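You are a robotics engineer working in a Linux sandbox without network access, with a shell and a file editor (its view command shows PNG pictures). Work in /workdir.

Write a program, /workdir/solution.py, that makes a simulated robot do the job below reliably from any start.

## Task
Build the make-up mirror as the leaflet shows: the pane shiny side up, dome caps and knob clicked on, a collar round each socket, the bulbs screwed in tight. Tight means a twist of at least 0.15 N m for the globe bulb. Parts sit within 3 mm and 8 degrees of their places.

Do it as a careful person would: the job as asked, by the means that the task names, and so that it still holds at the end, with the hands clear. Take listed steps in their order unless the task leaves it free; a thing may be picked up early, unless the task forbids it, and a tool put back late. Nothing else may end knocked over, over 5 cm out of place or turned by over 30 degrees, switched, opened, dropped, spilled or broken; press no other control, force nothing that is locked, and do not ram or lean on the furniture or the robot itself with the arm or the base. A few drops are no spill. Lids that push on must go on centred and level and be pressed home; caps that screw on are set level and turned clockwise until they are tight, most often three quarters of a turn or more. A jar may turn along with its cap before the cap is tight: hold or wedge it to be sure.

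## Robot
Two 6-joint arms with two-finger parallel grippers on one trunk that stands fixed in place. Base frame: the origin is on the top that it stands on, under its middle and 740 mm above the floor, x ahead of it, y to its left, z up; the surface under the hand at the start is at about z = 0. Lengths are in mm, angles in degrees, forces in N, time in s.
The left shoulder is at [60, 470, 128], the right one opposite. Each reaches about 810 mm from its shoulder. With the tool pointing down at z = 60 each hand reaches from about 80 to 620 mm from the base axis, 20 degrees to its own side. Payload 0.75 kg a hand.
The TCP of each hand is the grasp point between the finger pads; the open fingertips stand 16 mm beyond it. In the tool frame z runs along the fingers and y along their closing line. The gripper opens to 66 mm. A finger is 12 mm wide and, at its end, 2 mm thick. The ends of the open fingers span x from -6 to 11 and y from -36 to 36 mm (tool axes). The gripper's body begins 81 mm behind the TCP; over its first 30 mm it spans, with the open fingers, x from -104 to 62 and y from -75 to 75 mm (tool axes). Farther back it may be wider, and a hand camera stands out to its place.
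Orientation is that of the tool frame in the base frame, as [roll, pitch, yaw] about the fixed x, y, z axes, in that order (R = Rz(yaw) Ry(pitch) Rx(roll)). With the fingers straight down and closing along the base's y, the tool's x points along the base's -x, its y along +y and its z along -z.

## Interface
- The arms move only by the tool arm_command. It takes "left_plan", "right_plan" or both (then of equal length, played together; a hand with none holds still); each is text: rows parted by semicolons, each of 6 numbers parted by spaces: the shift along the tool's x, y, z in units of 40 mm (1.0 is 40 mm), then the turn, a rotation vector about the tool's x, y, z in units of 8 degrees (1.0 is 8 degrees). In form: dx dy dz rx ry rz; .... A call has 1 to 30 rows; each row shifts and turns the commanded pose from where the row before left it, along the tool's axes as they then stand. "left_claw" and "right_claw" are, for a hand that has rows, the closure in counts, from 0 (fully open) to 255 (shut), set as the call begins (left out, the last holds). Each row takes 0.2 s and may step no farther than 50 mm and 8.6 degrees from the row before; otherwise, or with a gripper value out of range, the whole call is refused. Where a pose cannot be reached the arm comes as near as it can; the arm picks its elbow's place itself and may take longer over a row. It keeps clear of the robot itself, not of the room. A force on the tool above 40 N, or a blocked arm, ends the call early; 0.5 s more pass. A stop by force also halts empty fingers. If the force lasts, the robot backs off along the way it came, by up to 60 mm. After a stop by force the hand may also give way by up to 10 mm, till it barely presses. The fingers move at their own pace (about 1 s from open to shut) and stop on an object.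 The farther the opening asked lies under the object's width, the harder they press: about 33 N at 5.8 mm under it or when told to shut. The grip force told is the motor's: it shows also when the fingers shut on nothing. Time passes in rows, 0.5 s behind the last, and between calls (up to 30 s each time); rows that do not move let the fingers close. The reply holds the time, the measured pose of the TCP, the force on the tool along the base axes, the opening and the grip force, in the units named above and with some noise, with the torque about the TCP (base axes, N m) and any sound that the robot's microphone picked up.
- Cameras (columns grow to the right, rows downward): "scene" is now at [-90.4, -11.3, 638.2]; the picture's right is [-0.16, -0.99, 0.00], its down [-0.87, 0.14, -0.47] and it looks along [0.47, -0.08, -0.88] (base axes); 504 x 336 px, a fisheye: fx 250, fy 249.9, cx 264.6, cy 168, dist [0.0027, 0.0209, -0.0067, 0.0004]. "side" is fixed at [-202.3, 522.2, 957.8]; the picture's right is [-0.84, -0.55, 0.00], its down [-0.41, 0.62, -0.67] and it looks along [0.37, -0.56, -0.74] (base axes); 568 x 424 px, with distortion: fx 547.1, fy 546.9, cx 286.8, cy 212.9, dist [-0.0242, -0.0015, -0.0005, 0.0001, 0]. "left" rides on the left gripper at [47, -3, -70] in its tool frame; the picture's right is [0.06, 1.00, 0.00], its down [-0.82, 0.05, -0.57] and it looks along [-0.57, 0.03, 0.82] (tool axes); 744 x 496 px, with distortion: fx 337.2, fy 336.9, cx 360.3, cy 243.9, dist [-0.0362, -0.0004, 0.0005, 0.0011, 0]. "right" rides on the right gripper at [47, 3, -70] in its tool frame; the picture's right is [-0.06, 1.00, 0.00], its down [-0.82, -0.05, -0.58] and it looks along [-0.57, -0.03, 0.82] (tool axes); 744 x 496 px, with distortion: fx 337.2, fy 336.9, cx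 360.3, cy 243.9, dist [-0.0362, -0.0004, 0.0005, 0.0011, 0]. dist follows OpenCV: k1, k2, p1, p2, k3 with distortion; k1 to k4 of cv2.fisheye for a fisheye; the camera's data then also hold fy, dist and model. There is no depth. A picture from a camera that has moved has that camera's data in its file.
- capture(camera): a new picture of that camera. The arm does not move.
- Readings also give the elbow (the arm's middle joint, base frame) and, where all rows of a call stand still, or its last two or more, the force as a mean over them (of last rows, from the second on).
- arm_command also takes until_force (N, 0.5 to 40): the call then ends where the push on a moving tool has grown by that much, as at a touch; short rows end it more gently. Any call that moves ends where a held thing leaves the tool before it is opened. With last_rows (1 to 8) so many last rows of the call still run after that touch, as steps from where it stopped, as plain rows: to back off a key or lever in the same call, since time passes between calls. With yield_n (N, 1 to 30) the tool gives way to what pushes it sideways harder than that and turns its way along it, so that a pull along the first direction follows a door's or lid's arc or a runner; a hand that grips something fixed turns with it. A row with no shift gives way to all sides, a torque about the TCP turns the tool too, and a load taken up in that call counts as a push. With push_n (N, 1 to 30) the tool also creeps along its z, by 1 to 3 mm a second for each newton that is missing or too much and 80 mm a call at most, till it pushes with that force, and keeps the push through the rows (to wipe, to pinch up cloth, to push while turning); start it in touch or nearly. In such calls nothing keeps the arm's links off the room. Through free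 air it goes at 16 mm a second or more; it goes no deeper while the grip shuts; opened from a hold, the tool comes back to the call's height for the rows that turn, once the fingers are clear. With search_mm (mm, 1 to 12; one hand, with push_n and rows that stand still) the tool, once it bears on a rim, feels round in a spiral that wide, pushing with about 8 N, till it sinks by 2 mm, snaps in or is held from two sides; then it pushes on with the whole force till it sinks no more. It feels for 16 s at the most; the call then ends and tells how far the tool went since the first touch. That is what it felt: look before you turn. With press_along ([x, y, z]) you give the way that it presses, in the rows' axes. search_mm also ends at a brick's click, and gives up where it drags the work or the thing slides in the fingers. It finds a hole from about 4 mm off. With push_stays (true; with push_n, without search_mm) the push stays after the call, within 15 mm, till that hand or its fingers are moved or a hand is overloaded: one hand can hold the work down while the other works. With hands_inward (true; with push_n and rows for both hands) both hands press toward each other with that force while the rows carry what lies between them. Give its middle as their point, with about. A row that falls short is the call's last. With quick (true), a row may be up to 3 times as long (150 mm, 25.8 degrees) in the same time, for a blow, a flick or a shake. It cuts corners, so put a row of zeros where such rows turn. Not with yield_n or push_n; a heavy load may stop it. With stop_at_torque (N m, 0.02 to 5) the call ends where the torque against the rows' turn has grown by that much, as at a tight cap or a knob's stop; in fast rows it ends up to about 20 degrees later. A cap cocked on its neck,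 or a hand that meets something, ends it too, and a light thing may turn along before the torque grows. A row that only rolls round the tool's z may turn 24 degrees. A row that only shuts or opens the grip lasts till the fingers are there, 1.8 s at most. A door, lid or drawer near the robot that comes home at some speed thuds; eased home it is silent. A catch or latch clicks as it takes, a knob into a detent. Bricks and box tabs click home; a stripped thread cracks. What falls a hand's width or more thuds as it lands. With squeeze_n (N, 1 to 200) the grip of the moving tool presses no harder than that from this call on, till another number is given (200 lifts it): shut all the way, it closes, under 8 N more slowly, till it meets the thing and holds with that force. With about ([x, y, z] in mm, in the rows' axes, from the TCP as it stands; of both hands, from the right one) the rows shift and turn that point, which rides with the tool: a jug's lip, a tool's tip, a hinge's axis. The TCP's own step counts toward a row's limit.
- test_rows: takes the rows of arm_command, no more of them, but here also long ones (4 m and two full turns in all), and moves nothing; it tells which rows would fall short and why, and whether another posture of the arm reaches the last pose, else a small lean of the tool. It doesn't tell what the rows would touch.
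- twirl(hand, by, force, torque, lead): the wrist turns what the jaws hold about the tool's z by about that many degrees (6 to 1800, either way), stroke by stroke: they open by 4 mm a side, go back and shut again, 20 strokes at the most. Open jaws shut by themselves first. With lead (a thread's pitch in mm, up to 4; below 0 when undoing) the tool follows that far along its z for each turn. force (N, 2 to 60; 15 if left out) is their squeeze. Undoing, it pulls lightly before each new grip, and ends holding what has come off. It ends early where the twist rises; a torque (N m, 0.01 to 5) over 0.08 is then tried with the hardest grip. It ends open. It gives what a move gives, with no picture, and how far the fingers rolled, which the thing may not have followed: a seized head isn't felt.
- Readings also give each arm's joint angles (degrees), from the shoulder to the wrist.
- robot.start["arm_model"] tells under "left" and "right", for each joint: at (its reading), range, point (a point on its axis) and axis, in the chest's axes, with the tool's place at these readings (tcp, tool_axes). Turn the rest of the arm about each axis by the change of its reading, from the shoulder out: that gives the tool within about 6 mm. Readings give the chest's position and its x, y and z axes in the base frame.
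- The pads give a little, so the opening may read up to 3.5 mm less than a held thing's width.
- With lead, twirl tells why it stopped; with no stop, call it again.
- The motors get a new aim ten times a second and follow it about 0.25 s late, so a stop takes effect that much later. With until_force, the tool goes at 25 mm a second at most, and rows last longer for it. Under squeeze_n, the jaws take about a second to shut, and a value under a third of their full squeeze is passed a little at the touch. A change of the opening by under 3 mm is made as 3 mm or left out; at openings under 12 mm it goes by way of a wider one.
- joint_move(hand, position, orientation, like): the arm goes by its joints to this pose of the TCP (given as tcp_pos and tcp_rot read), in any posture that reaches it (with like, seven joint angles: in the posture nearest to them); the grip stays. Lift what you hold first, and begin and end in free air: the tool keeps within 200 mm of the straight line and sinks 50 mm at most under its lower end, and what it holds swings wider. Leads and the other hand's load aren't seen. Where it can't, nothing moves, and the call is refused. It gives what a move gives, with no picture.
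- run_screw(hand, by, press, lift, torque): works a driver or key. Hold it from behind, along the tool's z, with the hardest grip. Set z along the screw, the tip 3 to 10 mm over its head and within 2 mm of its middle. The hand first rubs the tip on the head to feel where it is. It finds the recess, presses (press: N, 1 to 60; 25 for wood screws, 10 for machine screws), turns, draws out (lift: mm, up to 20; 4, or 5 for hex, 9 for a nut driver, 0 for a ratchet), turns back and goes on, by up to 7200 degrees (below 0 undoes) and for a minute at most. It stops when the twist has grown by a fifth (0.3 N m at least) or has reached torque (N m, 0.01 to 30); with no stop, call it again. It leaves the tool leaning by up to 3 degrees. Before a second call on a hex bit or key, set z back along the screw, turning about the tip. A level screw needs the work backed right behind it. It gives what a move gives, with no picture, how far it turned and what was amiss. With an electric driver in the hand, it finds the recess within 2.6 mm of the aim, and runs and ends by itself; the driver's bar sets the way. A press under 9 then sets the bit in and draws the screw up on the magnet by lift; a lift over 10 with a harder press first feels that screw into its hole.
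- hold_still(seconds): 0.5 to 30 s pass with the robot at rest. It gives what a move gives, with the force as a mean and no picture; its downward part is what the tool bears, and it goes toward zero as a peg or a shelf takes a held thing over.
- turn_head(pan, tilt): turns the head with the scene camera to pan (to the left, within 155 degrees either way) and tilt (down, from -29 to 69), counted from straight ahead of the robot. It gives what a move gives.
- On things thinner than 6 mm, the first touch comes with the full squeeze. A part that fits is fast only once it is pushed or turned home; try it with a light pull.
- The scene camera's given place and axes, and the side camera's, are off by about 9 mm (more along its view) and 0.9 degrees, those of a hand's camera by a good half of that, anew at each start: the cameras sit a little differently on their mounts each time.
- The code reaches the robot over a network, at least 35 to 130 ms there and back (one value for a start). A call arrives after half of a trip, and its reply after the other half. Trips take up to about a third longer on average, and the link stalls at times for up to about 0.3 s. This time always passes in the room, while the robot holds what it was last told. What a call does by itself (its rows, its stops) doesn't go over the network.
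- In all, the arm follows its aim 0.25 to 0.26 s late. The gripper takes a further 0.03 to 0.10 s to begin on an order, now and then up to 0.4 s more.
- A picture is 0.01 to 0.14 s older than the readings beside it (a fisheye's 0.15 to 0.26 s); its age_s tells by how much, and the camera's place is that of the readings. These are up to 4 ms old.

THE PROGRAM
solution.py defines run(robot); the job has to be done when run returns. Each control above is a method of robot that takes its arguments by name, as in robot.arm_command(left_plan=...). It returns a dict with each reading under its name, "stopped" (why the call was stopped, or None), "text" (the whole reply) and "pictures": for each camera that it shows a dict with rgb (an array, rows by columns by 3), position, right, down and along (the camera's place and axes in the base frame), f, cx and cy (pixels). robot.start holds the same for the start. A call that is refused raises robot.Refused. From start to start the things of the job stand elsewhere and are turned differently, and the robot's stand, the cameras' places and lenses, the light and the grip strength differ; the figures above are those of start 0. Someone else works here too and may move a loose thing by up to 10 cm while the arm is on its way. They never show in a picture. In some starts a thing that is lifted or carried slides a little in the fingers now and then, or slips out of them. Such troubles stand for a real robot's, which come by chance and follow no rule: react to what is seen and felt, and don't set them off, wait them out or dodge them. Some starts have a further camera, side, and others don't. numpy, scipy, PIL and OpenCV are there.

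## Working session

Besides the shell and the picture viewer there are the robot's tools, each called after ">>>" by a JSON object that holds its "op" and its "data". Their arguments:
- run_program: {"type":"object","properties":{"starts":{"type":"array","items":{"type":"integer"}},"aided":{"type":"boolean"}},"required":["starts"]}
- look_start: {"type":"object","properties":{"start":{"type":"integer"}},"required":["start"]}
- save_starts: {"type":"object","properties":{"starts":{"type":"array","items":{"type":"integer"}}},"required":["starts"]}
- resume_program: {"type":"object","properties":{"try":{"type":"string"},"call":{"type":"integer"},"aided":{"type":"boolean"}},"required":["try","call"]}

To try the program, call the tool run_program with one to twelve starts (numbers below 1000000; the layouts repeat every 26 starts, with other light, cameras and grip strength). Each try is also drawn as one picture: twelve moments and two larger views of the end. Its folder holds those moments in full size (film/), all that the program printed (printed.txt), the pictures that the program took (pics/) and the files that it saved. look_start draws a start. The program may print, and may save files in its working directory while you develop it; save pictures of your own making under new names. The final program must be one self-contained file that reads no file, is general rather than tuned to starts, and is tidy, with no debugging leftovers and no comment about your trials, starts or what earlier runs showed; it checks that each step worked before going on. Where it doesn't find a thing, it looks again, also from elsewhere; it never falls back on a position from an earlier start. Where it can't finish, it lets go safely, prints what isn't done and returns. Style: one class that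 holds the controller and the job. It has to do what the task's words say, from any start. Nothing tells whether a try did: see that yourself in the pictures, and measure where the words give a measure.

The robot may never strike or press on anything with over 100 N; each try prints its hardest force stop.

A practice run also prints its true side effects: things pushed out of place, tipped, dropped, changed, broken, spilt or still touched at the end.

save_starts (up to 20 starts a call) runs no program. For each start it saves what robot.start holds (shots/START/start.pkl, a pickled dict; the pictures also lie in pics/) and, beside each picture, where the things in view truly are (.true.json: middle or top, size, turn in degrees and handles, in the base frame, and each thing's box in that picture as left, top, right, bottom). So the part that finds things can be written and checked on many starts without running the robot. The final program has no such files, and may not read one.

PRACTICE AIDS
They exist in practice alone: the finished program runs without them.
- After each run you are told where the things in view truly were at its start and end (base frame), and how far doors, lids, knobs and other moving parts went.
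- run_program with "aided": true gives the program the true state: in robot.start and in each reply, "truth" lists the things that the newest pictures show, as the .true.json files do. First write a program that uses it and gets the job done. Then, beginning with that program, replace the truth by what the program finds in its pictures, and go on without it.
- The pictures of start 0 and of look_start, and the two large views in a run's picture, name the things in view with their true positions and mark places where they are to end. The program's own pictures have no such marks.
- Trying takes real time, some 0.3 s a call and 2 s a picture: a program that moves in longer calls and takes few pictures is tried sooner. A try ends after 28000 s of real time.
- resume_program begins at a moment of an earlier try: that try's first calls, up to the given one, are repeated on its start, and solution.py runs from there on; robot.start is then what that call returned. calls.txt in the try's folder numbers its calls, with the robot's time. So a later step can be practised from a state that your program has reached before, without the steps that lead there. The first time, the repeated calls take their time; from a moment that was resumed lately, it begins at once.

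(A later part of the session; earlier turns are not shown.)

```bash
cd /workdir; cat src/c_motion.py
```

```text
class MirrorBuilder:
    """The controller and the job. A step that goes wrong raises RuntimeError, and is then tried anew."""

    def __init__(self, robot):
        self.robot = robot
        self.casts = {}
        self.frame = self.leaflet = self.rack = self.pane = self.rest = None
        self.pane_fitted = False
        self.loose, self.fitted = [], []
        self.snapped = False
        self.frame_in_doubt = False
        self.searches = 0
        self.shunned = []  # tool poses at which something went wrong; plans keep away from them
        self.left, self.right = self.arms = [self.new_arm("left", 1), self.new_arm("right", -1)]
        self.busy = self.left
        self.read(robot.start)
        for arm in self.arms:
            camera = camera_pose(robot.start["pictures"][arm.name])
            arm.mount = arm.read_mount = inv(arm.shoulder @ forward(arm.q)[0]) @ camera

    # ---- Arms ----

    @staticmethod
    def new_arm(name, side):
        """base, offset and mount are the true shoulder, joint zeros and camera, once calibrated."""
        shoulder = shift(60, 470 * side, 128)
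        return Record(name=name, side=side, shoulder=shoulder, base=shoulder, offset=np.zeros(6), mount=None,
                      read_mount=None, q=None, sense=np.zeros(6), width=OPEN_WIDTH, held=None, calibrated=False,
                      range=JOINT_RANGE if side > 0 else np.sort(JOINT_RANGE * MIRRORED, axis=0),
                      home=np.array([12 * side, -12, 82, 0, 105, 0.]))

    def read(self, reply):
        for arm in self.arms:
            roll, pitch, yaw = reply[arm.name + "_tcp_rot"]
            tool = pose(spin(2, yaw) @ spin(1, pitch) @ spin(0, roll), reply[arm.name + "_tcp_pos"])
            q = backward(inv(arm.shoulder) @ tool)
            if not np.isfinite(q).all():
                q = np.delete(reply[arm.name + "_joint angles"], 2) * (MIRRORED if arm.side > 0 else 1)
            arm.q, arm.width = q, reply[arm.name + "_gripper_width"]
        self.snapped |= "snap" in str(reply.get("heard"))
        return reply

    def holder(self):
        return next((arm for arm in self.arms if arm.held), None)

    def nearest_arm(self, point):
        return min(self.arms, key=lambda arm: norm((point - arm.base[:3, 3])[:2]))

    def other(self, arm):
        return self.right if arm is self.left else self.left

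    @staticmethod
    def tool(arm, q=None):
        """Where the tool truly is, now or at the joint readings q."""
        return arm.base @ forward((arm.q if q is None else q) + arm.offset)[0]

    @staticmethod
    def joints(arm, tool):
        """The joint readings at which the tool truly has these poses; NaN where it cannot."""
        true = backward(inv(arm.base) @ tool)
        q = true - arm.offset
        allowed = ((q > arm.range[0]) & (q < arm.range[1])).all(-1) & (true[..., 2] > STRAIGHTEST_ELBOW)
        return np.where(allowed[..., None], q, np.nan)

    @staticmethod
    def leeway(arm, q):
        """How far each joint is from the end of its range."""
        return np.minimum(q - arm.range[0], arm.range[1] - q)

    def command(self, arm, rows, width=None, **options):
        self.busy = arm
        for first in range(0, len(rows), 30):
            options[arm.name + "_plan"] = "; ".join(" ".join("%.5f" % v for v in row) for row in rows[first:first + 30])
            if width is not None:
                options[arm.name + "_claw"] = int(round(255 * (1 - np.clip(width / OPEN_WIDTH, 0, 1))))
            reply = self.read(self.robot.arm_command(**options))
            if reply["stopped"]:
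                break
        return reply

    def drive(self, arm, goals, width=None, pace=1.0, rest=None):
        """Move through these joint angles, with the command leading the joints by their lag.

        rest: the share of the lead for friction that stays once the arm is there; under all of it the joints creep on.
        """
        corners = np.vstack([arm.q, goals])
        path = np.vstack([np.linspace(a, b, int(abs(b - a).max()) + 2)[:-1] for a, b in zip(corners, corners[1:])]
                         + [corners[-1]])
        tools = forward(path)[0]
        steps = untwist(inv(tools[:-1]) @ tools[1:])
        length = np.r_[0, np.cumsum(np.maximum(norm(steps[:, :3], axis=1) / 45, norm(steps[:, 3:], axis=1) / 8) + 1e-9)]
        count = int(length[-1] / pace + 1.9)
        share = np.cumsum(np.r_[0.5, np.ones(count - 2), 0.4] if count > 1 else [1])
        stops = np.stack([np.interp(share / share[-1] * length[-1], length, joint) for joint in path.T], 1)
        commands, last = [arm.q + joint_lag(arm.q, arm.sense)], arm.q
        for q in stops:
            moving = abs(q - last) > 0.04
            arm.sense, last = np.where(moving, np.sign(q - last), arm.sense), np.where(moving, q, last)
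            commands.append(q + joint_lag(q, arm.sense))
        commands += commands[-1:] * 2
        if rest is not None:
            arm.sense = np.zeros(6) + rest
            commands += [commands[-1], stops[-1] + joint_lag(stops[-1], arm.sense)]
        reply = self.command(arm, rows_between(forward(commands)[0]), width)
        if reply["stopped"]:
            raise RuntimeError("the %s arm was stopped: %s" % (arm.name, reply["stopped"]))
        return reply

    def line(self, arm, start, end):
        """Joint angles along the straight way between two poses of the tool."""
        step = untwist(inv(start) @ end)
        count = int(max(norm(step[:3]) / 8, norm(step[3:]) / 3)) + 1
        return self.joints(arm, np.array([start @ twist(step * (i + 1) / count) for i in range(count)]))

    def glide(self, arm, goal, width=None, pace=0.5, rest=None):
        way = self.line(arm, self.tool(arm), goal)
        if np.isnan(way[-1]).any():
            raise RuntimeError("the %s arm cannot reach its goal" % arm.name)
        return self.drive(arm, way[~np.isnan(way).any(1)], width, pace, rest)

    def settle(self, arm, goal, point, within, depth=None, rest=0):
        """Glide to a pose, and correct until the tool's `point` is that near its place, across and in height.

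        The joints stick and jump, so the demand is eased from try to try.
        Corrections that add up mean that the hand is blocked.
        """
        self.glide(arm, goal, rest=rest)
        wanted, offs = self.joints(arm, goal), []
        for ease in 1, 1, 1, 1, 1, 1.3, 1.6, 2, 2, 2.5, 3, 3, 3, 3:
            offs.append(carry(self.tool(arm), point) - carry(goal, point))
            if norm(offs[-1][:2]) < ease * within and abs(offs[-1][2]) < ease * (depth or within):
                return
            if norm(np.sum(offs[1:], axis=0)) > 13:
                break
            self.drive(arm, arm.q + 0.7 * (wanted - arm.q), pace=0.5, rest=rest)
        raise RuntimeError("the %s arm stays %.0f mm off its goal" % (arm.name, norm(offs[-1])))

    def rise(self, arm, height, width=None):
        """Go straight up, as far as the arm can."""
        way = self.line(arm, self.tool(arm), lifted(self.tool(arm), height))
        way = way[~np.isnan(way).any(1)]
        self.drive(arm, way if len(way) else arm.q - (0, height / 9, 0, 0, 0, 0), width, 0.5)

    def set_fingers(self, arm, width, **options):
        return self.command(arm, np.zeros((1, 6)), width, **options)

    def press(self, arm, force, rows, **options):
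        """Creep straight down until the tool pushes with this force."""
        down = [float(v) for v in -self.tool(arm)[2, :3]]
        return self.command(arm, np.zeros((rows, 6)), push_n=force, press_along=down, **options)

    def load_pose(self, arm):
        return self.tool(arm) @ arm.held.grip

    # ---- Keeping clear ----

    def arm_blocks(self, arm):
        """The hand and the forearm as obstacles to the other arm."""
        tool, elbow, wrist = forward(arm.q + arm.offset)
        fingers, body = carry(tool, [(0, 0, -25), (-20, 0, -105)])
        balls = [(fingers, 50), (body, 90), (wrist, 55), ((wrist + elbow) / 2, 70)]
        return [block(pose(at=at), (0, 0), at[2] + radius, radius, at[2] - radius)
                for point, radius in balls for at in [carry(arm.base, point)]]

    def base_blocks(self):
        return [post(arm.base[:2, 3], radius, top) for arm in self.arms for radius, top in ((108, 22), (80, 170))]

    def mast_blocks(self):
        foot = (self.left.base[:2, 3] + self.right.base[:2, 3]) / 2 - (60, 0)
        return [post(foot, 55, 45), post(foot, 38, 700, lean=-0.08)]

    def rack_blocks(self):
        return [] if self.rack is None else [block(self.rack, RACK_HALF, RACK_TOP)]

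    def furniture(self):
        wall = block(shift(850, 0, 0), (60, 2000), 2000)
        blocks = self.base_blocks() + self.mast_blocks() + self.rack_blocks() + [wall]
        if self.leaflet is not None:
            middle = self.leaflet @ shift(36, 0, 0)
            blocks.append(block(middle, (40, LEAFLET_HALF_WIDTH), LEAFLET_TOP, 6, lean=LEAFLET_LEAN))
        if self.rest is not None:
            blocks += [block(self.rest @ shift(x, 0, 0), half, top) for x, half, top in REST_PIECES]
        return blocks

    def pane_blocks(self):
        if self.pane is None:
            return []
        heights = carry(self.pane, np.c_[HOLES * 1.3, np.zeros(4)])[:, 2]
        return [block(self.pane, PANE_HALF, heights.max() + PANE_THICKNESS, bottom=heights.min())]

    def frame_blocks(self):
        if self.frame is None:
            return []
        blocks = [block(self.frame, FRAME_HALF, BOARD_TOP)]
        for axis, side in itertools.product((0, 1), (-1, 1)):
            across = np.eye(2)[axis]
            middle = pose(at=np.r_[side * across * (FRAME_HALF - 6), 0])
            blocks.append(block(self.frame @ middle, np.where(across, 6, FRAME_HALF), BORDER_TOP))
        posts = (SOCKETS, 11, SOCKET_TOP), (STUDS, 8, STANDOFF_TOP), (STUDS, 3.5, PIN_TOP), ([SHAFT], 3, SHAFT_TOP)
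        return blocks + [post(self.on_frame(place), radius, top) for places, radius, top in posts for place in places]

    def on_frame(self, place, height=0):
        return carry(self.frame, np.r_[place, height])

    def seat_pose(self, part):
        return self.frame @ shift(*part.kind.seats[part.seat], part.height)

    def ground(self, point):
        """The heights at which a part could rest at this point."""
        def over(M, half):
            return M is not None and (abs(carry(inv(M), point)[:2]) < half).all()

        if self.pane_fitted and over(self.pane, PANE_HALF):
            return [STANDOFF_TOP + PANE_THICKNESS]
        if over(self.frame, FRAME_HALF):
            on_socket = norm(carry(inv(self.frame), point)[:2] - SOCKETS, axis=1).min() < 14
            return [BOARD_TOP] + [SOCKET_TOP] * int(on_socket)
        return [RACK_TOP if over(self.rack, RACK_HALF) else 0]

    def loose_blocks(self, skip):
        return [piece for part in self.loose if part is not skip for piece in part_blocks(part.kind, part.pose)]

    def obstacles(self, skip=None):
        """Everything that stands on the table, except one part or the "pane"."""
        blocks = self.furniture() + self.frame_blocks() + self.loose_blocks(skip)
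        for part in self.fitted:
            blocks += [] if part is skip else part_blocks(part.kind, self.seat_pose(part))
        return blocks + ([] if skip == "pane" else self.pane_blocks())

    @staticmethod
    def load_balls(held):
        """Balls that cover a held thing, in the tool's axes."""
        if held is None:
            return np.zeros((0, 4))
        if held.kind is BULB:
            balls = np.array([(0, 0, 0, 22.5), (0, 0, -32, 14), (0, 0, -51, 7)])
        elif held.kind is None:
            balls = np.array([(x, y, 2.5, 6) for x in np.linspace(-82, 82, 7) for y in np.linspace(-87, 87, 7)])
        else:
            balls = np.array([(0, 0, held.kind.height / 2, held.kind.radius + 1)])
        return np.c_[carry(held.grip, balls[:, :3]), balls[:, 3]]

    def gaps(self, arm, q, blocks, width, load=None):
        """For each set of joint angles, the room around each ball of the gripper, its load and the forearm."""
        q = np.atleast_2d(q)
        tool, elbow, wrist = forward(q + arm.offset)
        balls = np.vstack([gripper_balls(width), self.load_balls(load)])
        forearm = np.stack([elbow + share * (wrist - elbow) for share in (0, 0.3, 0.55, 0.8)], 1)
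        points = carry(arm.base, np.concatenate([carry(tool, balls[:, :3]), forearm], 1))
        room = np.concatenate([distance_to(blocks, points[i:i + 64]) for i in range(0, len(points), 64)])
        read = carry(arm.shoulder @ forward(q)[0], gripper_balls(width)[:, :3])
        room[:, :read.shape[1]] = np.minimum(room[:, :read.shape[1]], distance_to(KEEP_OUT, read))
        return np.minimum(room, points[..., 2]) - np.r_[balls[:, 3], [36] * 4]

    def crowding(self, arm, q, blocks, width, margin=1):
        """A cost for coming near things: infinite where the arm cannot go or would come within the margin."""
        cost, reached = np.full(len(q), np.inf), ~np.isnan(q).any(1)
        if reached.any():
            gaps = self.gaps(arm, q[reached], blocks, width)
            radius = np.r_[gripper_balls(width)[:, 3], [36] * 4]
            least, ample = np.where(radius > 13, 2.5, 0) + margin - 1, np.minimum(1.5 * radius, 22)
            near = (np.maximum(1 - gaps / ample, 0) ** 2).sum(1)
            cost[reached] = np.where((gaps > least).all(1), near, np.inf)
        return cost

    @staticmethod
    def effort(start, q):
        """Roughly the seconds that a move takes."""
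        return np.nan_to_num(norm((q - start) * (1.6, 1.6, 1.3, 1, 1, 1), axis=-1) / 40, nan=np.inf)

    def unease(self, tools):
        """A cost for tool poses like those at which something went wrong before."""
        cost = np.zeros(len(tools))
        for shunned in self.shunned:
            apart = untwist(inv(shunned) @ tools)
            cost += 4 * ((norm(apart[:, :3], axis=1) < 70) & (norm(apart[:, 3:], axis=1) < 22))
        return cost

    def travel(self, arm, goal, width=None, pace=1.0):
        """Go to joint angles in free air, arching over whatever is in the way."""
        if np.isnan(goal).any():
            raise RuntimeError("the %s arm cannot reach its goal" % arm.name)
        blocks, start = self.obstacles() + self.arm_blocks(self.other(arm)), arm.q
        spread = max(arm.width, width or 0)
        raises = [np.array(step, float) for step in [(0, 0, 0, 0, 0, 0), (0, -8, 0, 0, 0, 0), (0, -18, 0, 0, 0, 0),
                                                     (0, -14, -14, 0, 0, 0), (0, -35, 15, 0, 0, 0)]]
        routes = [[start + a, goal + b] for a in raises for b in raises]
        drawn_in = [np.r_[end[0], arm.home[1:5], end[5]] for end in (start, goal)]
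        routes += [[start + a, *drawn_in, goal + b] for a in raises[:3] for b in raises[:3]]
        routes = [np.vstack([start, np.clip(route, *arm.range), goal]) for route in routes]
        ends = self.gaps(arm, [start, goal], blocks, spread, arm.held).min(1)
        best = (-np.inf, None)
        for route in sorted(routes, key=lambda route: self.effort(route[:-1], route[1:]).sum()):
            path = np.vstack([np.linspace(a, b, int(abs(b - a).max() / 2) + 2) for a, b in zip(route, route[1:])])
            away = self.effort(start, path), self.effort(goal, path)
            wanted = np.minimum(22, np.minimum(ends[0] - 1 + 15 * away[0], ends[1] - 1 + 15 * away[1]))
            spare = (self.gaps(arm, path, blocks, spread, arm.held).min(1) - wanted).min()
            if spare > best[0]:
                best = (spare, route)
            if spare >= 0:
                break
        if best[0] < -12:
            raise RuntimeError("the %s arm finds no free way" % arm.name)
        self.drive(arm, best[1][1:], width, pace)
        if norm((self.tool(arm) - self.tool(arm, goal))[:3, 3]) > 25:
            raise RuntimeError("the %s arm fell short of its goal" % arm.name)

    def park(self, arm):
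        if abs(arm.q - arm.home)[:5].max() > 5:
            self.travel(arm, np.r_[arm.home[:5], arm.q[5]])
```

```bash
cd /workdir; cat src/d_seeing.py
```

```text
    # ---- Looking ----

    def capture(self, camera):
        picture = self.robot.capture(camera=camera)["pictures"][camera]
        if camera not in self.casts:
            self.casts[camera] = colour_cast(picture)
        return make_view(picture, self.casts[camera], camera_pose(picture))

    def look(self, arm, margin=2):
        """A view from a hand's camera at its true pose, with the fingers marked as hiding what lies behind."""
        view = self.capture(arm.name)
        view.tool = self.tool(arm)
        view.pose = view.tool @ arm.mount
        for piece in finger_pieces(arm.width):
            paint(view, view.hidden, carry(view.tool, piece), margin)
        return view

    @staticmethod
    def hiding(view, bodies, margin=2):
        """The same view, with these bodies hiding what lies behind them too."""
        masked = Record(**vars(view))
        masked.hidden = view.hidden.copy()
        for points in bodies:
            paint(view, masked.hidden, points, margin)
        return masked

    def view_options(self, arm, point, distances, downward):
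        """Free joint angles at which the camera sees a point, clear of the fingers, about this steeply."""
        aim, tilts = spin(0, 20) @ (0, 0, 1), 75 - np.array(downward)
        options = [tool_poses(point, carry(arm.mount, aim * distance), range(0, 360, 15), tilts)[0]
                   for distance in distances]
        q = self.joints(arm, np.concatenate(options))
        q = q[~np.isnan(q).any(1)]
        blocks = self.obstacles() + self.arm_blocks(self.other(arm))
        return q[self.gaps(arm, q, blocks, OPEN_WIDTH, arm.held).min(1) > 30] if len(q) else q

    def look_at(self, arm, point, distance, downward=(90, 80, 70, 60, 50, 40), turn=None):
        """Look at a point as steeply as the arm can, with the wrist about as it is or turned to `turn`."""
        near = arm.q if turn is None else np.r_[arm.q[:5], turn]
        for angle in downward:
            q = self.view_options(arm, point, [distance], [angle])
            if len(q):
                cost = self.effort(near, q) + self.unease(self.tool(arm, q))
                self.travel(arm, q[cost.argmin()], OPEN_WIDTH if arm.held is None else None)
                return self.look(arm)
        raise RuntimeError("the %s camera cannot be brought to look at %s" % (arm.name, np.round(point)))

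    def find_frame(self, view):
        """Search a scene view for the frame; the standoffs, or its last pose, tell which way round it lies."""
        found, score = search_from_above(view, view.masks["pink"], BOARD_TOP, BOARD_HALF, range(-90, 90, 3))
        if score < 0.35:
            return None
        ways = [found, found @ pose(spin(2, 180))]
        if self.frame is not None:
            return max(ways, key=lambda M: M[:3, 0] @ self.frame[:3, 0])
        ways = [fit(view, partial(frame_traces, bare=False), M, (10, 10, 0, 0, 0, 3), (4, 3, 2)).pose for M in ways]
        dots = np.vstack([ring(4, np.r_[stud, 42], 6) for stud in STUDS])
        return min(ways, key=lambda M: sample(view.masks["pink"], project(view, dots, M)[None]).mean())

    def find_large_things(self):
        """Find the frame, the leaflet, the rack and the pane with the scene camera."""
        for pan, tilt in (0, 58), (-25, 55), (25, 55), (0, 45), (0, 68):
            self.read(self.robot.turn_head(pan=pan, tilt=tilt))
            view = self.capture("scene")
            frame = self.find_frame(view)
            if frame is not None:
                break
        else:
            raise RuntimeError("the frame is not to be seen")
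        self.frame = frame
        view = self.hiding(view, map(block_points, self.frame_blocks()[:1] + self.base_blocks()), 1)
        other, wood = 1 - 2 * view.masks["green"], view.masks["wood"] - view.masks["green"]
        spread, reaches = (15, 15, 0, 0, 0, 4), (6, 4, 3, 2, 2)
        self.leaflet = fit(view, leaflet_traces, self.find_leaflet(view, other), spread, reaches).pose
        view = self.hiding(view, [carry(self.leaflet, leaflet_face([-1, 1], [0, LEAFLET_TOP]))], 1)
        rack, score = search_from_above(view, wood, RACK_TOP, RACK_HALF, range(-90, 90, 5))
        self.rack = fit(view, rack_traces, rack, spread, reaches).pose if score > 0.7 else None
        view = self.hiding(view, map(block_points, self.rack_blocks()), 1)
        pane, score = search_from_above(view, other, REST_TOP + PANE_THICKNESS, PANE_HALF, range(-90, 90, 4))
        self.pane = self.rest = lifted(pane, REST_TOP) if score > 0.8 else None

    @staticmethod
    def find_leaflet(view, other):
        """The pose of the leaflet's foot: a leaning sheet with the table beside it and in front of it."""
        other = cv2.GaussianBlur(other * (view.hidden == 0), (0, 0), 1)
        heights, foot = [15, 40, 65, 90], np.linspace(-0.9, 0.9, 8)
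        inside = np.vstack([leaflet_face([-0.95, 0.95], heights), leaflet_face(foot, [15])])
        outside = np.vstack([leaflet_face([-1.05, 1.05], heights), leaflet_face(foot, [-4])])
        x, y, yaw = all_of(range(400, 680, 7), range(-400, 400, 7), range(-8, 9, 4))
        poses = pose(spin(2, yaw), np.c_[x, y, 0 * x])
        score = (sample(other, project(view, inside, poses)) - sample(other, project(view, outside, poses))).mean(1)
        return poses[score.argmax()]

    def fit_frame(self, view, start, spread, reaches, bodies=()):
        """Fit the frame to a hand camera's view, leaving out what the pane, the bulbs and these bodies hide."""
        bodies = list(bodies) + [block_points(obstacle) for obstacle in self.pane_blocks()]
        bodies += self.fitted_bodies(view, [BULB])
        return fit(self.hiding(view, bodies), partial(frame_traces, bare=not self.pane_fitted), start, spread, reaches)

    def sight_frame(self, view):
        """Fit the frame to a view in which it may lie far from where it is expected."""
        moved = search_from_above(view, view.masks["pink"] - view.masks["green"], BOARD_TOP, BOARD_HALF,
                                  bearing(self.frame[:3, 0]) + np.arange(-45, 46, 5))[0]
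        starts = search_frame(view, self.frame, (15,) * 3 + (4,) * 3), search_frame(view, moved, (12,) * 3 + (2.5,) * 3)
        return best_fit([self.fit_frame(view, start, (30, 30, 30, 6, 6, 6), (12, 8, 5, 3, 2, 2)) for start in starts])

    def measure_frame(self, view, bodies=()):
        """The frame's pose as this view has it, if it shows enough of it. The pose that is kept follows."""
        seen = self.fit_frame(view, self.frame, (1.5, 1.5, 0.6, 0.15, 0.15, 0.4), (12, 7, 4, 2, 2), bodies)
        if seen.count > 14 and seen.share > 0.5 and (seen.count > 120 or norm((seen.pose - self.frame)[:2, 3]) < 6):
            self.place_frame(seen.pose)
            return seen.pose
        if seen.visible > 45:
            self.frame_in_doubt = True
            raise RuntimeError("the frame is not where it was")
        return self.frame

    def find_frame_again(self, arm):
        self.park(self.other(arm))
        seen = self.sight_frame(self.look_at(arm, self.on_frame((0, 0), BOARD_TOP), 380))
        if seen.count < 80 or seen.share < 0.55:
            raise RuntimeError("the frame is not to be seen")
        self.place_frame(seen.pose)
        self.frame_in_doubt = False

    def place_frame(self, M):
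        self.frame = flat(M)
        if self.pane_fitted:
            self.pane = self.frame @ shift(*PANE_SEAT, STANDOFF_TOP)

    @staticmethod
    def bodies(view, kind, M):
        return [carry(M, piece) for piece in part_pieces(view, M, kind)]

    def fitted_bodies(self, view, kinds):
        parts = [part for part in self.fitted for kind in kinds if part.kind is kind]
        return [body for part in parts for body in self.bodies(view, part.kind, self.seat_pose(part))]

    # ---- Calibration ----

    def calibrate(self, arm):
        """Fit the arm's shoulder, joint zeros and camera mount to pictures of the frame and of its own fingertips."""
        middle = self.on_frame((0, 0), BOARD_TOP)
        options = self.view_options(arm, middle, (290, 350, 410), range(50, 100, 8))
        options = options[self.tool(arm, options)[:, 2, 3] > 170]
        chosen = [options[self.effort(arm.q, options).argmin()]]
        while len(chosen) < 12:
            apart = norm((options[:, None] - np.array(chosen)) * (3, 2.5, 2, 1, 1.2, 0.5), axis=2)
            chosen.append(options[apart.min(1).argmax()])
        first = sorted(chosen[:6], key=lambda q: q[5] * np.sign(np.mean(np.array(chosen[:6])[:, 5]) - arm.q[5]))
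        shots, brightest = [], 0
        for q in first + chosen[6:]:
            try:
                self.travel(arm, q, OPEN_WIDTH)
            except RuntimeError as trouble:
                print(trouble)
            view = self.look(arm, margin=30)
            brightest = np.maximum(brightest, view.image.mean(2))
            seen = self.sight_frame(view)
            if seen.count > 150 and seen.share > 0.75:
                shots.append((arm.q, self.frame @ inv(seen.pose) @ view.pose))
                corners = finger_corners(brightest) if len(shots) >= 6 else None
                if self.adjust(arm, shots, view, corners) and corners is not None:
                    arm.calibrated = True
                    return
        raise RuntimeError("the %s arm could not be calibrated" % arm.name)

    def adjust(self, arm, shots, view, corners):
        """Set the arm's model from (joint readings, true camera pose) pairs; true if it explains them."""
        q, cameras = (np.array(column) for column in zip(*shots))
        spread = np.array([12, 12, 3, 1, 1, 1.5] + [3] * 5 + [3, 3, 5, 0.5, 0.5, 0.5])

        def misfit(x):
            x = x * spread
            arm.base, arm.offset = arm.shoulder @ twist(x[:6]), np.r_[0, x[6:11]]
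            arm.mount = arm.read_mount @ twist(x[11:])
            off = untwist(inv(self.tool(arm, q)) @ cameras @ inv(arm.mount)) * (2.5, 2.5, 2.5, 14, 14, 14)
            tips = [] if corners is None else 3 * (pixels(view, carry(inv(arm.mount), FINGER_CORNERS)) - corners)
            return np.r_[off.ravel(), np.ravel(tips)]

        x = solve(misfit, np.zeros(len(spread)), 3)
        x = solve(misfit, x, 4, scale=np.where(np.arange(len(misfit(x))) < 6 * len(q), 3, np.inf))
        off = abs(misfit(x))
        explained = off[:6 * len(q)].reshape(-1, 6).max(1) < 5
        return explained.sum() >= max(6, len(q) - 2) and off[6 * len(q):].max(initial=0) < 6 and abs(x[:2]).max() < 4

    # ---- Finding the loose parts ----

    def observe(self, view, anywhere=False):
        """Bring what is known of the loose things up to date with a hand camera's view.

        Parts are looked for on the table and in the rack; with `anywhere`, missing ones also on the frame and the pane.
        """
        self.rack = self.follow(view, rack_traces, self.rack)
        self.leaflet = self.follow(view, leaflet_traces, self.leaflet)
        if self.pane_fitted:
            self.rest = self.follow(view, rest_traces, self.rest)
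        low, high = (carry(self.leaflet, leaflet_face([-1, 1], z)) for z in ([0, 70], [70, 160, LEAFLET_TOP]))
        robot = map(block_points, self.base_blocks() + self.mast_blocks())
        for_bulbs = self.hiding(view, [high, *robot, *self.fitted_bodies(view, [BULB])])
        everywhere = self.hiding(for_bulbs, [low, *self.fitted_bodies(view, (CAP, KNOB, COLLAR))])
        off_pane = self.hiding(everywhere, map(block_points, self.pane_blocks()))
        found = self.spot_bulbs(off_pane)
        bulbs = [body for bulb in found for body in self.bodies(view, BULB, bulb.pose)]
        table = self.hiding(off_pane, [*bulbs, *map(block_points, self.frame_blocks() + self.rack_blocks())])
        found += self.spot_small_parts(table, filter(self.open_seats, (COLLAR, CAP, KNOB)))
        for part in list(self.loose):
            middle = project(view, ring(part.kind.radius * 0.75, self.middle(part), 12))
            exposed = in_view(off_pane if part.kind is BULB else table, middle).all()
            near = self.range_of(view, part.pose) < 450
            gone = exposed and near and sample(view.masks[part.kind.colour], middle[None]).mean() < 0.1
            if gone or not self.open_seats(part.kind):
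                self.forget(part)
        for new in found:
            self.remember(view, new)
        if anywhere:
            border = self.hiding(everywhere, bulbs + [block_points(edge) for edge in self.frame_blocks()[1:5]], 0)
            for kind in self.missing():
                found = self.spot_bulbs(for_bulbs, True) if kind is BULB else self.spot_small_parts(border, [kind])
                for new in sorted(found, key=lambda seen: -seen.whole):
                    if self.lacks(kind):
                        self.remember(view, new)

    def remember(self, view, new):
        """Keep the sighting of a part, unless a much better one of that place is known.

        A part that sits in its seat may be fast there, so it does not count as loose.
        """
        kind, middle = new.kind, self.middle(new)
        same = [part for part in self.loose if norm(self.middle(part) - middle) < kind.radius + 12]
        for old in same:
            if old.kind is kind is not BULB and old.pose[:3, 2] @ new.pose[:3, 2] < -0.7:
                as_before = pose(at=middle - self.middle(old)) @ old.pose
                again = self.fit_part(view, kind, as_before, (3, 3, 1, 0, 0, 5), pose(at=middle))
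                new = again if again.share > new.share - 0.08 else new
        new = self.righted(view, new, (3, 3, 1, 0, 0, 5), pose(at=middle))
        x, y, height = carry(inv(self.frame), new.pose[:3, 3])
        for seat in self.open_seats(kind) if lean_of(new.pose) < 15 and height < kind.engaged + 3 else []:
            if norm(kind.seats[seat] - (x, y)) < kind.radius / 2:
                self.note_fitted(kind, seat, height)
                return
        new.doubt = self.range_of(view, new.pose) / new.whole ** 2
        if all(new.doubt < max(part.doubt, 400) for part in same):
            self.loose = [part for part in self.loose if all(part is not old for old in same)] + [new]

    def righted(self, view, seen, spread, pivot):
        """A cap or the knob has much the same outline end for end: take the way round that the dark bore tells."""
        kind, facing = seen.kind, unit(view.pose[:3, 3] - self.middle(seen)) @ seen.pose[:3, 2]
        if kind is COLLAR or kind is BULB or abs(facing) < 0.55 or self.range_of(view, seen.pose) > 300:
            return seen
        turned = self.fit_part(view, kind, seen.pose @ pose(spin(1, 180), (0, 0, kind.height)), spread, pivot)
        bore_first, top_first = (turned, seen) if facing > 0 else (seen, turned)
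        middles = np.array([[(x, y, 0)] for x in range(-3, 4) for y in range(-3, 4)])
        inside, around = (project(view, middles + ring(radius, (0, 0, 0), 12), bore_first.pose) for radius in (2, 5.5))
        shade = (sample(view.masks["bright"], inside) / sample(view.masks["bright"], around)).max(1).min()
        chosen = bore_first if shade < 0.87 else top_first
        return chosen if chosen.share > 0.55 and in_view(view, inside.reshape(-1, 2)).all() else seen

    def forget(self, part):
        self.loose = [other for other in self.loose if other is not part]

    @staticmethod
    def follow(view, traces_of, M):
        """A better pose of the rack, the rest or the leaflet, if the view shows it well."""
        if M is None or carry(inv(view.pose), M[:3, 3])[2] < 80:
            return M
        seen = fit(view, traces_of, M, (5, 5, 0, 0, 0, 1), (14, 9, 5, 3, 2))
        return seen.pose if seen.share > 0.8 and seen.count > (20 if norm((seen.pose - M)[:3, 3]) < 5 else 35) else M

    @staticmethod
    def middle(part):
        return centre(part.kind, part.pose)

    @staticmethod
    def range_of(view, M):
        return norm(M[:3, 3] - view.pose[:3, 3])

    def resting_points(self, view, pixel, height):
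        """The points that a pixel may show, if they are this high over the table or over something on it."""
        ray, points = sight(view, pixel), []
        for level in (0, RACK_TOP, BOARD_TOP, SOCKET_TOP, STANDOFF_TOP + PANE_THICKNESS) if ray[2] < -0.45 else []:
            point = view.pose[:3, 3] + ray * (level + height - view.pose[2, 3]) / ray[2]
            if -90 < point[0] < 780 and abs(point[1]) < 820 and level in self.ground(point):
                points.append(point)
        return points

    def spot_small_parts(self, view, kinds):
        found = []
        for kind in kinds:
            colour = "grey" if kind is KNOB else kind.colour  # the knob's top may mirror the light
            mask = ((view.masks[colour] > 0.5) & (view.hidden == 0)).astype(np.uint8)
            mask = cv2.morphologyEx(mask, cv2.MORPH_OPEN, np.ones((3, 3), np.uint8))
            for outline in cv2.findContours(mask, cv2.RETR_EXTERNAL, cv2.CHAIN_APPROX_SIMPLE)[0]:
                blob, tries = cv2.moments(cv2.convexHull(outline)), []
                if blob["m00"] < 50:
                    continue
                pixel = blob["m10"] / blob["m00"], blob["m01"] / blob["m00"]
                for point in self.resting_points(view, pixel, kind.height / 2):
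                    M = pose(at=point - (0, 0, kind.height / 2))
                    hull = cv2.convexHull(project(view, part_pieces(view, M, kind)[0], M).astype(np.float32))
                    if 0.45 < blob["m00"] / cv2.contourArea(hull) < (1.5 if point[2] < STANDOFF_TOP else 2.2):
                        tries.append(self.fit_resting(view, kind, point))
                seen = best_fit(tries)
                if seen.share > 0.7 and seen.whole > 0.5 and not (kind is KNOB and self.is_bore(view, seen)):
                    found.append(seen)
        return found

    @staticmethod
    def is_bore(view, knob):
        """Whether what looks like the knob has gold all round it, and so is the dark inside of a collar."""
        outline = project(view, body_traces(view, knob.pose, KNOB)[0][0], knob.pose)
        return sample(view.masks["gold"], (1.2 * outline - 0.2 * outline.mean(0))[None]).mean() > 0.5

    def fit_part(self, view, kind, start, spread, pivot=None):
        reach = np.clip(1400 / self.range_of(view, start), 3, 12)
        seen = fit(view, partial(part_traces, kind=kind), start, spread, (reach, reach * 0.6, 3, 2), pivot)
        seen.kind = kind
        return seen

    def fit_resting(self, view, kind, middle):
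        """Fit a small part whose middle would be here if it stood upright; it may have fallen on its side or top."""
        centring = shift(0, 0, -kind.height / 2)
        upright = self.fit_part(view, kind, pose(at=middle) @ centring, (6, 6, 1, 0, 0, 0))
        if upright.share > (0.72 if kind is COLLAR else 0.88):
            return upright
        raised = middle + (0, 0, kind.radius - kind.height / 2)
        ways = [pose(spin(2, yaw) @ spin(1, 90), raised) @ centring for yaw in range(0, 360, 20)]
        tries = [self.fit_part(view, kind, start, (6, 6, 1, 0, 0, 10), pose(at=raised)) for start in ways]
        if kind is CAP:
            tries.append(self.fit_part(view, kind, pose(spin(1, 180), middle) @ centring, (6, 6, 1, 0, 0, 0)))
        tipped = best_fit(tries)
        return tipped if tipped.share > max(upright.share + 0.15, 0.8) else upright

    def spot_bulbs(self, view, anywhere=False):
        white = ((view.masks["white"] > 0.5) & (view.hidden == 0)).astype(np.uint8)
        depth = cv2.distanceTransform(np.pad(white, 1), cv2.DIST_L2, 5)[1:-1, 1:-1]
        peaks = (depth > 7) & (depth >= cv2.dilate(depth, np.ones((15, 15), np.uint8)))
        found = []
        for row, column in sorted(zip(*np.nonzero(peaks)), key=lambda peak: -depth[peak])[:40]:
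            points = self.resting_points(view, (column, row), BULB.radius)
            points += [point for point in self.resting_points(view, (column, row), 45) if point[2] > 45]
            globes = []
            for point in points:
                size = BULB.radius * view.focal[0] / carry(inv(view.pose), point)[2]
                new = all(norm(point - bulb.pose[:3, 3]) > 35 for bulb in found)
                if new and 0.7 < depth[row, column] / size < 1.25 and (anywhere or max(self.ground(point)) < BOARD_TOP):
                    reaches = size / 3 + 2, size / 6 + 2, 3, 2
                    globes.append(fit(view, body_traces, pose(at=point), (10, 10, 10, 0, 0, 0), reaches))
            globe = best_fit(globes)
            if globe.share > 0.45 and globe.whole > 0.28:
                seen = self.fit_bulb(view, globe.pose[:3, 3])
                clear = seen.share > (0.6 if globe.whole > 0.4 and globe.share > 0.5 else 0.78) and seen.whole > 0.45
                if clear and all(norm((seen.pose - bulb.pose)[:3, 3]) > 35 for bulb in found):
                    found.append(seen)
        return found

    def fit_bulb(self, view, middle):
        """Fit a bulb about a globe: it lies, rests on something, stands in the rack, or stands or leans in a socket."""
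        background = view.masks["green"] + view.masks["pink"]
        bulb = np.maximum(2 * view.masks["white"] - 1, -background - 0.2) * (view.hidden == 0)
        ray, ground, tries = unit(middle - view.pose[:3, 3]), self.ground(middle)[0], []
        doubt = 0.1 * norm(middle - view.pose[:3, 3]) + 5
        start = self.in_socket(middle)
        if lean_of(start) < 35 and norm(start[:3, 3] - middle) < doubt:
            tries.append(self.fit_part(view, BULB, start, (4, 4, 2, 2, 2, 0), start))
        rests = [(level + BULB.radius, lean) for level in {0, ground} for lean in (LYING_LEAN, 100)]
        for height, lean in rests + [(RACK_TOP + 42, 0)] * (ground == RACK_TOP):
            point = middle + ray * (height - middle[2]) / ray[2]
            if norm(point - middle) < doubt:
                ways = [pose(spin(2, yaw) @ spin(1, lean), point) for yaw in range(0, 360 if lean else 1, 15)]
                start = max(ways, key=lambda M: overlap(view, M, BULB, bulb))
                ways = [pose(spin(2, yaw) @ start[:3, :3], point) for yaw in (0, -5, 5)]
                start = max(ways, key=lambda M: overlap(view, M, BULB, bulb))
                tries.append(self.fit_part(view, BULB, start, (4, 4, 2, 12, 4, 0), start))
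                tries[-1].count *= 0.9 if lean > 90 else 1
        return best_fit(tries)

    def in_socket(self, middle):
        """The pose of a bulb that has its base in the nearest socket and its globe toward this point."""
        feet = np.array([self.on_frame(socket, SOCKET_TOP - THREAD_LENGTH) for socket in SOCKETS])
        foot = feet[norm(feet - middle, axis=1).argmin()]
        return pose(turn_onto(np.array([0, 0, 1]), unit(middle - foot)), foot) @ shift(0, 0, BULB_LENGTH)

    def lying_about(self, kind):
        return [part for part in self.loose if part.kind is kind]

    def lacks(self, kind):
        """Whether fewer parts of a kind are known than the mirror needs."""
        known = self.loose + self.fitted + [arm.held for arm in self.arms if arm.held]
        return sum(part.kind is kind for part in known) < len(kind.seats)

    def missing(self):
        return [kind for kind in KINDS if self.lacks(kind)]

    def survey(self, arm, anywhere=False, turn=None):
        """Look over this arm's half of the table, until all parts are known."""
        for x, y in (620, 330), (450, 450), (270, 520), (230, 250), (60, 200), (150, -40), (520, 60), (80, 640):
            if self.missing():
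                self.glance(arm, np.array([x, y * arm.side, 0]), 400 if turn is None else 330, anywhere, turn)

    def look_closer(self, parts):
        for part in parts:
            self.glance(self.nearest_arm(part.pose[:3, 3]), self.middle(part), 220)

    def glance(self, arm, point, distance, anywhere=False, turn=None):
        try:
            self.park(self.other(arm))
            self.observe(self.look_at(arm, point, distance, turn=turn), anywhere)
        except RuntimeError as trouble:
            print(trouble)
```

```bash
cd /workdir; sed -n 1,290p src/e_parts.py
```

```text
    # ---- Choosing grasps ----

    def best(self, arm, tools, blocks, width, back=(0, 0, 0), up=0, near=None):
        """Costs of tool poses that are reached from a pose `back` along the tool and `up`."""
        q, before = self.joints(arm, tools), self.joints(arm, lifted(tools @ shift(*back), up))
        leeway = self.leeway(arm, q)
        q[~(np.minimum(leeway, self.leeway(arm, before)) > 1).all(1) | (abs(q - before).max(1) > 50)] = np.nan
        cost = self.crowding(arm, q, blocks, width)
        before[~np.isfinite(cost)] = np.nan
        cost += self.crowding(arm, before, blocks, width) / 2 + self.unease(tools)
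        strain = np.maximum(8 - leeway, 0) @ (1, 1, 1, 1, 2, 1) / 4 + abs(q[:, 3]) / 60
        strain += np.maximum(55 - q[:, 2], 0) / 9 + np.maximum(41 - q[:, 2], 0) / 2
        effort = self.effort(arm.q if near is None else near, q)
        return np.nan_to_num(cost + strain, nan=np.inf, posinf=np.inf) + effort / 4

    @staticmethod
    def grasp_poses(part, width, cramped):
        """Tool poses that hold a part between the fingertips, and the tilt of each; more where it is cramped."""
        kind, upright, facing = part.kind, part.pose[2, 2], bearing(part.pose[:3, 2])
        headings, tilts = facing + np.arange(0, 360, 5 if cramped else 10), np.arange(-56, 57, 8)
        if kind is BULB:
            slopes = (0, -12, 12, -22, 22, -30, 30) if cramped else (0,)
            tools, tilts = tool_poses(part.pose[:3, 3], (3.8, 0, 7), headings, tilts, slopes)
            tools[:, 2, 3] += np.clip(6 - fingers_lowest(tools, width), 0, 3)
            return tools, tilts
        if abs(upright) < 0.85:
            middle = carry(part.pose, (0, 0, 9.5))
            skews, slopes = ((0, -12, 12, -24, 24), (0, -12, 12, -22, 22)) if cramped else ((0, -15, 15), (0,))
            headings = facing + np.add.outer((0, 90, 180, 270), skews).ravel()
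            tools, tilts = tool_poses(middle, (3.8, 0, 11.7), headings, tilts, slopes)
            tools[:, 2, 3] += np.maximum(middle[2] - kind.radius + 1.5 - fingers_lowest(tools, width), 0)
            return tools, tilts
        foot = carry(part.pose, (0, 0, kind.height * (upright < 0)))
        tools, tilts = tool_poses(foot, (3.8, 0, 11.7), headings, tilts, (0, -10, 10) if cramped else (0,))
        tools[:, 2, 3] += foot[2] + (3 if kind is COLLAR or cramped else 4.5) - fingers_lowest(tools, width)
        return tools, tilts

    def grasps(self, arm, part, to_fit, cramped=False):
        """The best grasp at each tilt, as records of cost, tool pose, opening and the part's pose in the tool."""
        kind = part.kind
        width = min(2 * kind.radius + (20 if not cramped else 9 if abs(part.pose[2, 2]) > 0.85 else 11), OPEN_WIDTH)
        tools, tilts = self.grasp_poses(part, width, cramped)
        grips, blocks = inv(tools) @ part.pose, self.obstacles(skip=part)
        extra, askew = abs(tilts) / (12 if kind is COLLAR else 25), abs(grips[:, 1, 2])
        if kind is BULB:
            blocks += part_blocks(BULB, part.pose)[1:]
            slant = slant_of(grips)
            extra += np.maximum(6 - fingers_lowest(tools, width), 0)
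            extra[askew > (0.55 if cramped else 0.35)] = np.inf
            if to_fit or lean_of(part.pose) < 30:
                extra = abs(slant - 38) / 8 + np.maximum(slant - 46, 0) / 2 + 8 * askew
                extra[(slant < 26) | (slant > 60) | (askew > 0.35)] = np.inf
        else:
            extra += np.where(askew < 0.7, 4 * askew, 2 + 4 * np.sqrt(1 - np.minimum(askew, 1) ** 2))
            extra[to_fit & ((grips[:, 2, 2] > -0.45) | (askew > 0.7))] = np.inf
        cost = np.full(len(tools), np.inf)
        tried = np.isfinite(extra)
        if tried.any():
            cost[tried] = extra[tried] + self.best(arm, tools[tried], blocks, width, (0, 0, -HOVER))
            cost[np.isnan(self.joints(arm, lifted(tools, 25))).any(1)] = np.inf
        picks = [np.where(tilts == tilt, cost, np.inf).argmin() for tilt in set(tilts[np.isfinite(cost)])]
        return by_cost(Record(arm=arm, part=part, cost=cost[i], tool=tools[i], width=width,
                              grip=squared(kind, grips[i])) for i in picks)

    def open_seats(self, kind):
        return [seat for seat in range(len(kind.seats))
                if not any(part.kind is kind and part.seat == seat for part in self.fitted)]

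    def insertion(self, arm, part, grip, near=None):
        """The best open seat and the tool pose with the part in it; None if the arm reaches none with this grip."""
        if grip[2, 2] > -0.45 or part.kind is BULB and slant_of(grip) < BASE_IN_SIGHT:
            return None
        kind, blocks, places = part.kind, self.obstacles(skip=part), []
        edge_on = 0 if kind is BULB else 40 * max(-grip[0, 2] - 0.55, 0)  # a low camera measures part and seat badly
        strays = self.loose_blocks(skip=part)
        for seat in self.open_seats(kind):
            point = self.on_frame(kind.seats[seat], kind.seated + THREAD_LENGTH * (kind is BULB))
            if not strays or distance_to(strays, point[None])[0] > kind.radius + 1:
                tools = placements(grip, point, 0)
                cost = self.best(arm, tools, blocks, 2 * kind.radius + 10, up=kind.entry - kind.seated + 20, near=near)
                places.append(Record(cost=cost.min() + edge_on, tool=tools[cost.argmin()], seat=seat))
        return cheapest(places)

    def direct_plan(self, arm, part, limit=np.inf):
        """The best grasp from which the same arm can fit the part; None if there is none under the limit."""
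        best = None
        for grasp in self.grasps(arm, part, True)[:8]:
            if grasp.cost < limit:
                place = self.insertion(arm, part, grasp.grip, self.joints(arm, grasp.tool))
                if place and grasp.cost + place.cost < limit:
                    limit = grasp.cost + place.cost
                    best = Record(cost=limit, grasp=grasp, lay=None)
        return best

    @staticmethod
    def resting_leans(kind, grip):
        """How a part can be laid down from a grip, best first: bulbs lying, others upright, sideways or overturned."""
        if kind is BULB:
            return [LYING_LEAN]
        return [0, 90] if grip[2, 2] < -0.62 else [90, 180]

    def resting_places(self, arm, part, lean):
        """Free places on the table where this arm may lay a part, for itself or the other arm to fit it from there."""
        kind, blocks, places = part.kind, self.obstacles(skip=part), []
        spots = np.array([(x, y, 8) for x in range(90, 600, 20) for y in range(-600, 601, 20)], float)
        room = distance_to(blocks, spots) - kind.radius
        depth, tilts = (7, (32, 44, 56)) if kind is BULB else (19.5, (0, 20, 40))
        usual = tool_poses(np.zeros(3), (3.8, 0, depth), [0], tilts)[0]
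        takers = [taker for taker in self.arms if any(self.insertion(taker, part, inv(tool)) for tool in usual)]
        for taker in takers or [arm]:
            reach = np.array([norm(spots[:, :2] - each.base[:2, 3], axis=1) for each in (arm, taker)])
            awkward = np.maximum(reach - 480, 0).sum(0) / 80 + np.maximum(300 - reach, 0).sum(0) / 40
            awkward += 30 / np.maximum(room, 1) + norm(spots - self.frame[:3, 3], axis=1) / 1000
            awkward[room < 16] = np.inf
            for _ in range(7):
                if np.isfinite(awkward.min()):
                    spot = spots[awkward.argmin()]
                    awkward[norm(spots - spot, axis=1) < 55] = np.inf
                    outward = bearing(spot - taker.base[:3, 3])
                    height = {0: 0, 180: kind.height}.get(lean, kind.radius)
                    for turn in range(90, 271, 20) if lean % 180 else (0,):
                        M = pose(spin(2, outward + turn) @ spin(1, lean), (spot[0], spot[1], height))
                        if kind is not BULB or distance_to(blocks, carry(M, [(0, 0, -32), (0, 0, -55)])).min() > 24:
                            places.append(Record(arm=taker, kind=kind, pose=M, onward=None))
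        return places

    def onward_cost(self, place):
        """What it takes to fit a part from a resting place, at once or after laying it down once more."""
        plan = self.direct_plan(place.arm, place)
        if plan:
            return plan.cost
        return DEAD_END - 2 * min(len(self.grasps(place.arm, place, False)), 10)

    def laying(self, arm, part, grip, places, near=None, steeper=0):
        """The best tool pose in which to lay a held part down at one of these places; its cost includes the fitting.

        steeper: by so much a bulb stands up on its base when it is let go.
        """
        blocks, lays = self.obstacles(skip=part), []
        for place in places:
            lean = lean_of(place.pose) - steeper
            tools = placements(grip, place.pose[:3, 3], lean)
            if 1 < lean < 179:
                turn = bearing(place.pose[:3, 2]) - bearing(tools[0, :3, :3] @ grip[:3, 2])
                tools = placements(grip, place.pose[:3, 3], lean, [turn])
            width = 2 * part.kind.radius + 10
            drop = max(1.5 - fingers_lowest(tools[0], width), 0.8 * BULB_LENGTH * np.radians(steeper))
            cost = self.best(arm, lifted(tools, drop), blocks, width, up=40, near=near) + drop ** 2 / 8
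            lays.append(Record(cost=cost.min(), tool=lifted(tools[cost.argmin()], drop), place=place))
        lays = by_cost(lays)
        known, self.loose = self.loose, [other for other in self.loose if other is not part]
        for lay in lays:
            if lay.place.onward is None:
                lay.place.onward = self.onward_cost(lay.place)
            lay.cost += lay.place.onward
        self.loose = known
        return cheapest(lays)

    def relay_plan(self, parts, cramped):
        """The best way to move a part to where an arm can take it and fit it."""
        plans, places = [], {}
        for part in parts:
            for arm in self.arms:
                for grasp in self.grasps(arm, part, False, cramped)[:6 if part.pose[2, 2] > 0.85 else 15]:
                    for lean in self.resting_leans(part.kind, grasp.grip)[:1 + cramped]:
                        if grasp.cost + RELAY_COST < min((plan.cost for plan in plans), default=np.inf):
                            key = arm.name, lean
                            places[key] = places.get(key) or self.resting_places(arm, part, lean)
                            lay = self.laying(arm, part, grasp.grip, places[key], self.joints(arm, grasp.tool))
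                            if lay:
                                plans.append(Record(cost=grasp.cost + lay.cost + RELAY_COST, grasp=grasp, lay=lay))
        return cheapest(plans)

    def plan(self, kind):
        """Which part of a kind to take next and how, and where to lay it down if it has to change hands or grips.

        Parts on or beside the frame come first, since what is fitted later would be in the way of taking them.
        None if no part can be taken where it lies.
        """
        parts = self.lying_about(kind)
        if not parts:
            raise RuntimeError("a %s is not to be found" % kind.name)
        away = distance_to([block(self.frame, FRAME_HALF, 200)], np.array([part.pose[:3, 3] for part in parts]))
        for reach in 0, 90 if kind is BULB else 0, np.inf:
            group, best = [part for part, distance in zip(parts, away) if distance < reach], None
            for part, arm in itertools.product(group, self.arms):
                best = self.direct_plan(arm, part, best.cost if best else np.inf) or best
            if best is None or best.cost > RELAY_COST + 6:
                best = cheapest([plan for plan in (best, self.relay_plan(group, False)) if plan])
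            best = best or self.relay_plan(group, True)
            if best and (best.cost < 16 or reach == np.inf):
                return best
        return None

    def hooks(self, arm, part):
        """Tool poses with one tip of the open fingers in an upright collar."""
        blocks, hooks = self.obstacles(skip=part), []
        mouth = carry(part.pose, (0, 0, COLLAR.height - HOOK_DEPTH))
        for side, short, (x, tilts) in itertools.product((-1, 1), (0, 5), ((8.8, range(65)), (-1, range(-52, 0, 2)))):
            tip = np.array([x, side * (OPEN_WIDTH / 2 + 7), 15.5 + short])
            tools, tilts = tool_poses(mouth, tip, range(0, 360, 2), tilts)
            cost = self.best(arm, tools, blocks, OPEN_WIDTH, up=30) + abs(tilts) / 12 + short
            hooks += [Record(arm=arm, tip=tip, tool=tools[i], width=OPEN_WIDTH, slack=8, cost=cost[i])
                      for i in np.argsort(cost)[:3] if cost[i] < np.inf]
        return hooks

    def shoves(self, arm, part, direction):
        """Tool poses with the fingertips low behind a part, best side by side and a little apart."""
        kind, middle, tip, shoves = part.kind, self.middle(part), np.array([3.8, 0, 13.5]), []
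        for width, slack in itertools.product((kind.radius, 0), (7, 14, 45)):
            behind = middle - (kind.radius + 5 + slack) * direction
            tools, tilts = tool_poses(behind, tip, bearing(direction) + np.arange(0, 360, 30), range(-56, 57, 8))
            tools[:, 2, 3] += middle[2] - kind.radius * 0.7 - fingers_lowest(tools, width)
            cost = self.best(arm, tools, self.obstacles(), width, up=40) + abs(tilts) / 25 + slack / 20
            cost += 4 * abs(tools[:, :3, 1] @ direction) if width else 3
            cost[tools[:, :3, 2] @ direction < -0.4] = np.inf
            shoves += [Record(arm=arm, tip=tip, tool=tools[i], width=width, slack=slack, cost=cost[i])
                       for i in np.argsort(cost)[:5] if cost[i] < np.inf]
        return shoves

    def drag_plans(self, part, length):
        """Ways to pull or push a part this far, to where it can be taken."""
        kind, blocks, plans = part.kind, self.obstacles(skip=part), []
        hookable = kind is COLLAR and lean_of(part.pose) < 15
        hooks = [hook for arm in self.arms if hookable for hook in self.hooks(arm, part)]
        for direction in ring(1, (0, 0, 0), 12) @ self.frame[:3, :3].T:
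            way = np.outer(np.linspace(0.2, 1, 5), direction)
            moved = Record(kind=kind, pose=pose(at=length * direction) @ part.pose)
            free = distance_to(blocks, self.middle(part) + length * way).min() > 0.6 * kind.radius
            grasp = cheapest(grasp for arm in self.arms if free for grasp in self.grasps(arm, moved, False, True))
            if grasp is None:
                continue
            for start in hooks + [shove for arm in self.arms for shove in self.shoves(arm, part, direction)]:
                plan = Record(**vars(start), part=part, moved=moved, way=(length + start.slack) * direction)
                tools = pose(at=(length + start.slack) * way) @ start.tool
                plan.cost += self.best(start.arm, tools, blocks, start.width, up=30).max() + grasp.cost
                plan.cost += 6 * max(direction @ -start.tool[:3, 2], 0)  # a tip that is drawn backward may ride up
                plans.append(plan)
        return plans

    # ---- Handling the small parts ----

    def track(self, view, kind, starts, spread, pivot=None):
        """The best fit of a part from several starts, trying no more once one fits well."""
        tries = []
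        for start in starts:
            tries.append(self.fit_part(view, kind, start, spread, pivot))
            if tries[-1].share > 0.8:
                break
        return best_fit(tries)

    def find_again(self, view, part):
        """The record of a loose part, renewed from a close view."""
        kind, part.doubt = part.kind, np.inf
        self.observe(view)
        for new in self.loose:
            if new.kind is kind and new.doubt < 1000 and norm((new.pose - part.pose)[:3, 3]) < 25:
                return new
        if any(other is part for other in self.loose):
            if kind is BULB:
                seen = self.fit_bulb(view, part.pose[:3, 3])
            else:
                starts = [pose(at=step * view.pose[:3, 1]) @ part.pose for step in (0, 3, -3)]
                seen = self.track(view, kind, starts, (4, 4, 2, 5, 5, 0))
            if seen.share > (0.48 if kind is BULB else 0.6) and seen.whole > 0.4:
                part.pose, part.doubt = seen.pose, 500
                return part
        self.forget(part)
        raise RuntimeError("the %s is no longer where it was" % kind.name)

    def close_in(self, plan, start, width):
        """Look at a plan's part from this pose near it; gives the part and the plan's tool pose as they are then.

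        The tool pose is None if the part lies otherwise than the plan had it.
        """
        arm, planned = plan.arm, plan.part.pose
        self.park(self.other(arm))
        self.travel(arm, self.joints(arm, start), width)
        part = self.find_again(self.look(arm), plan.part)
        tool = pose(at=(part.pose - planned)[:3, 3]) @ plan.tool
        crowding = self.crowding(arm, self.joints(arm, tool[None]), self.obstacles(skip=part), width, margin=0)[0]
        return part, tool if crowding < np.inf and part.pose[:3, 2] @ planned[:3, 2] > np.cos(np.radians(9)) else None

    def drag_out(self, parts):
        """Pull or push one of these parts, which no grasp reaches, into the open."""
        for length in 47, 100, 160:
            plan = cheapest(plan for part in parts for plan in self.drag_plans(part, length))
            if plan:
                break
        else:
```

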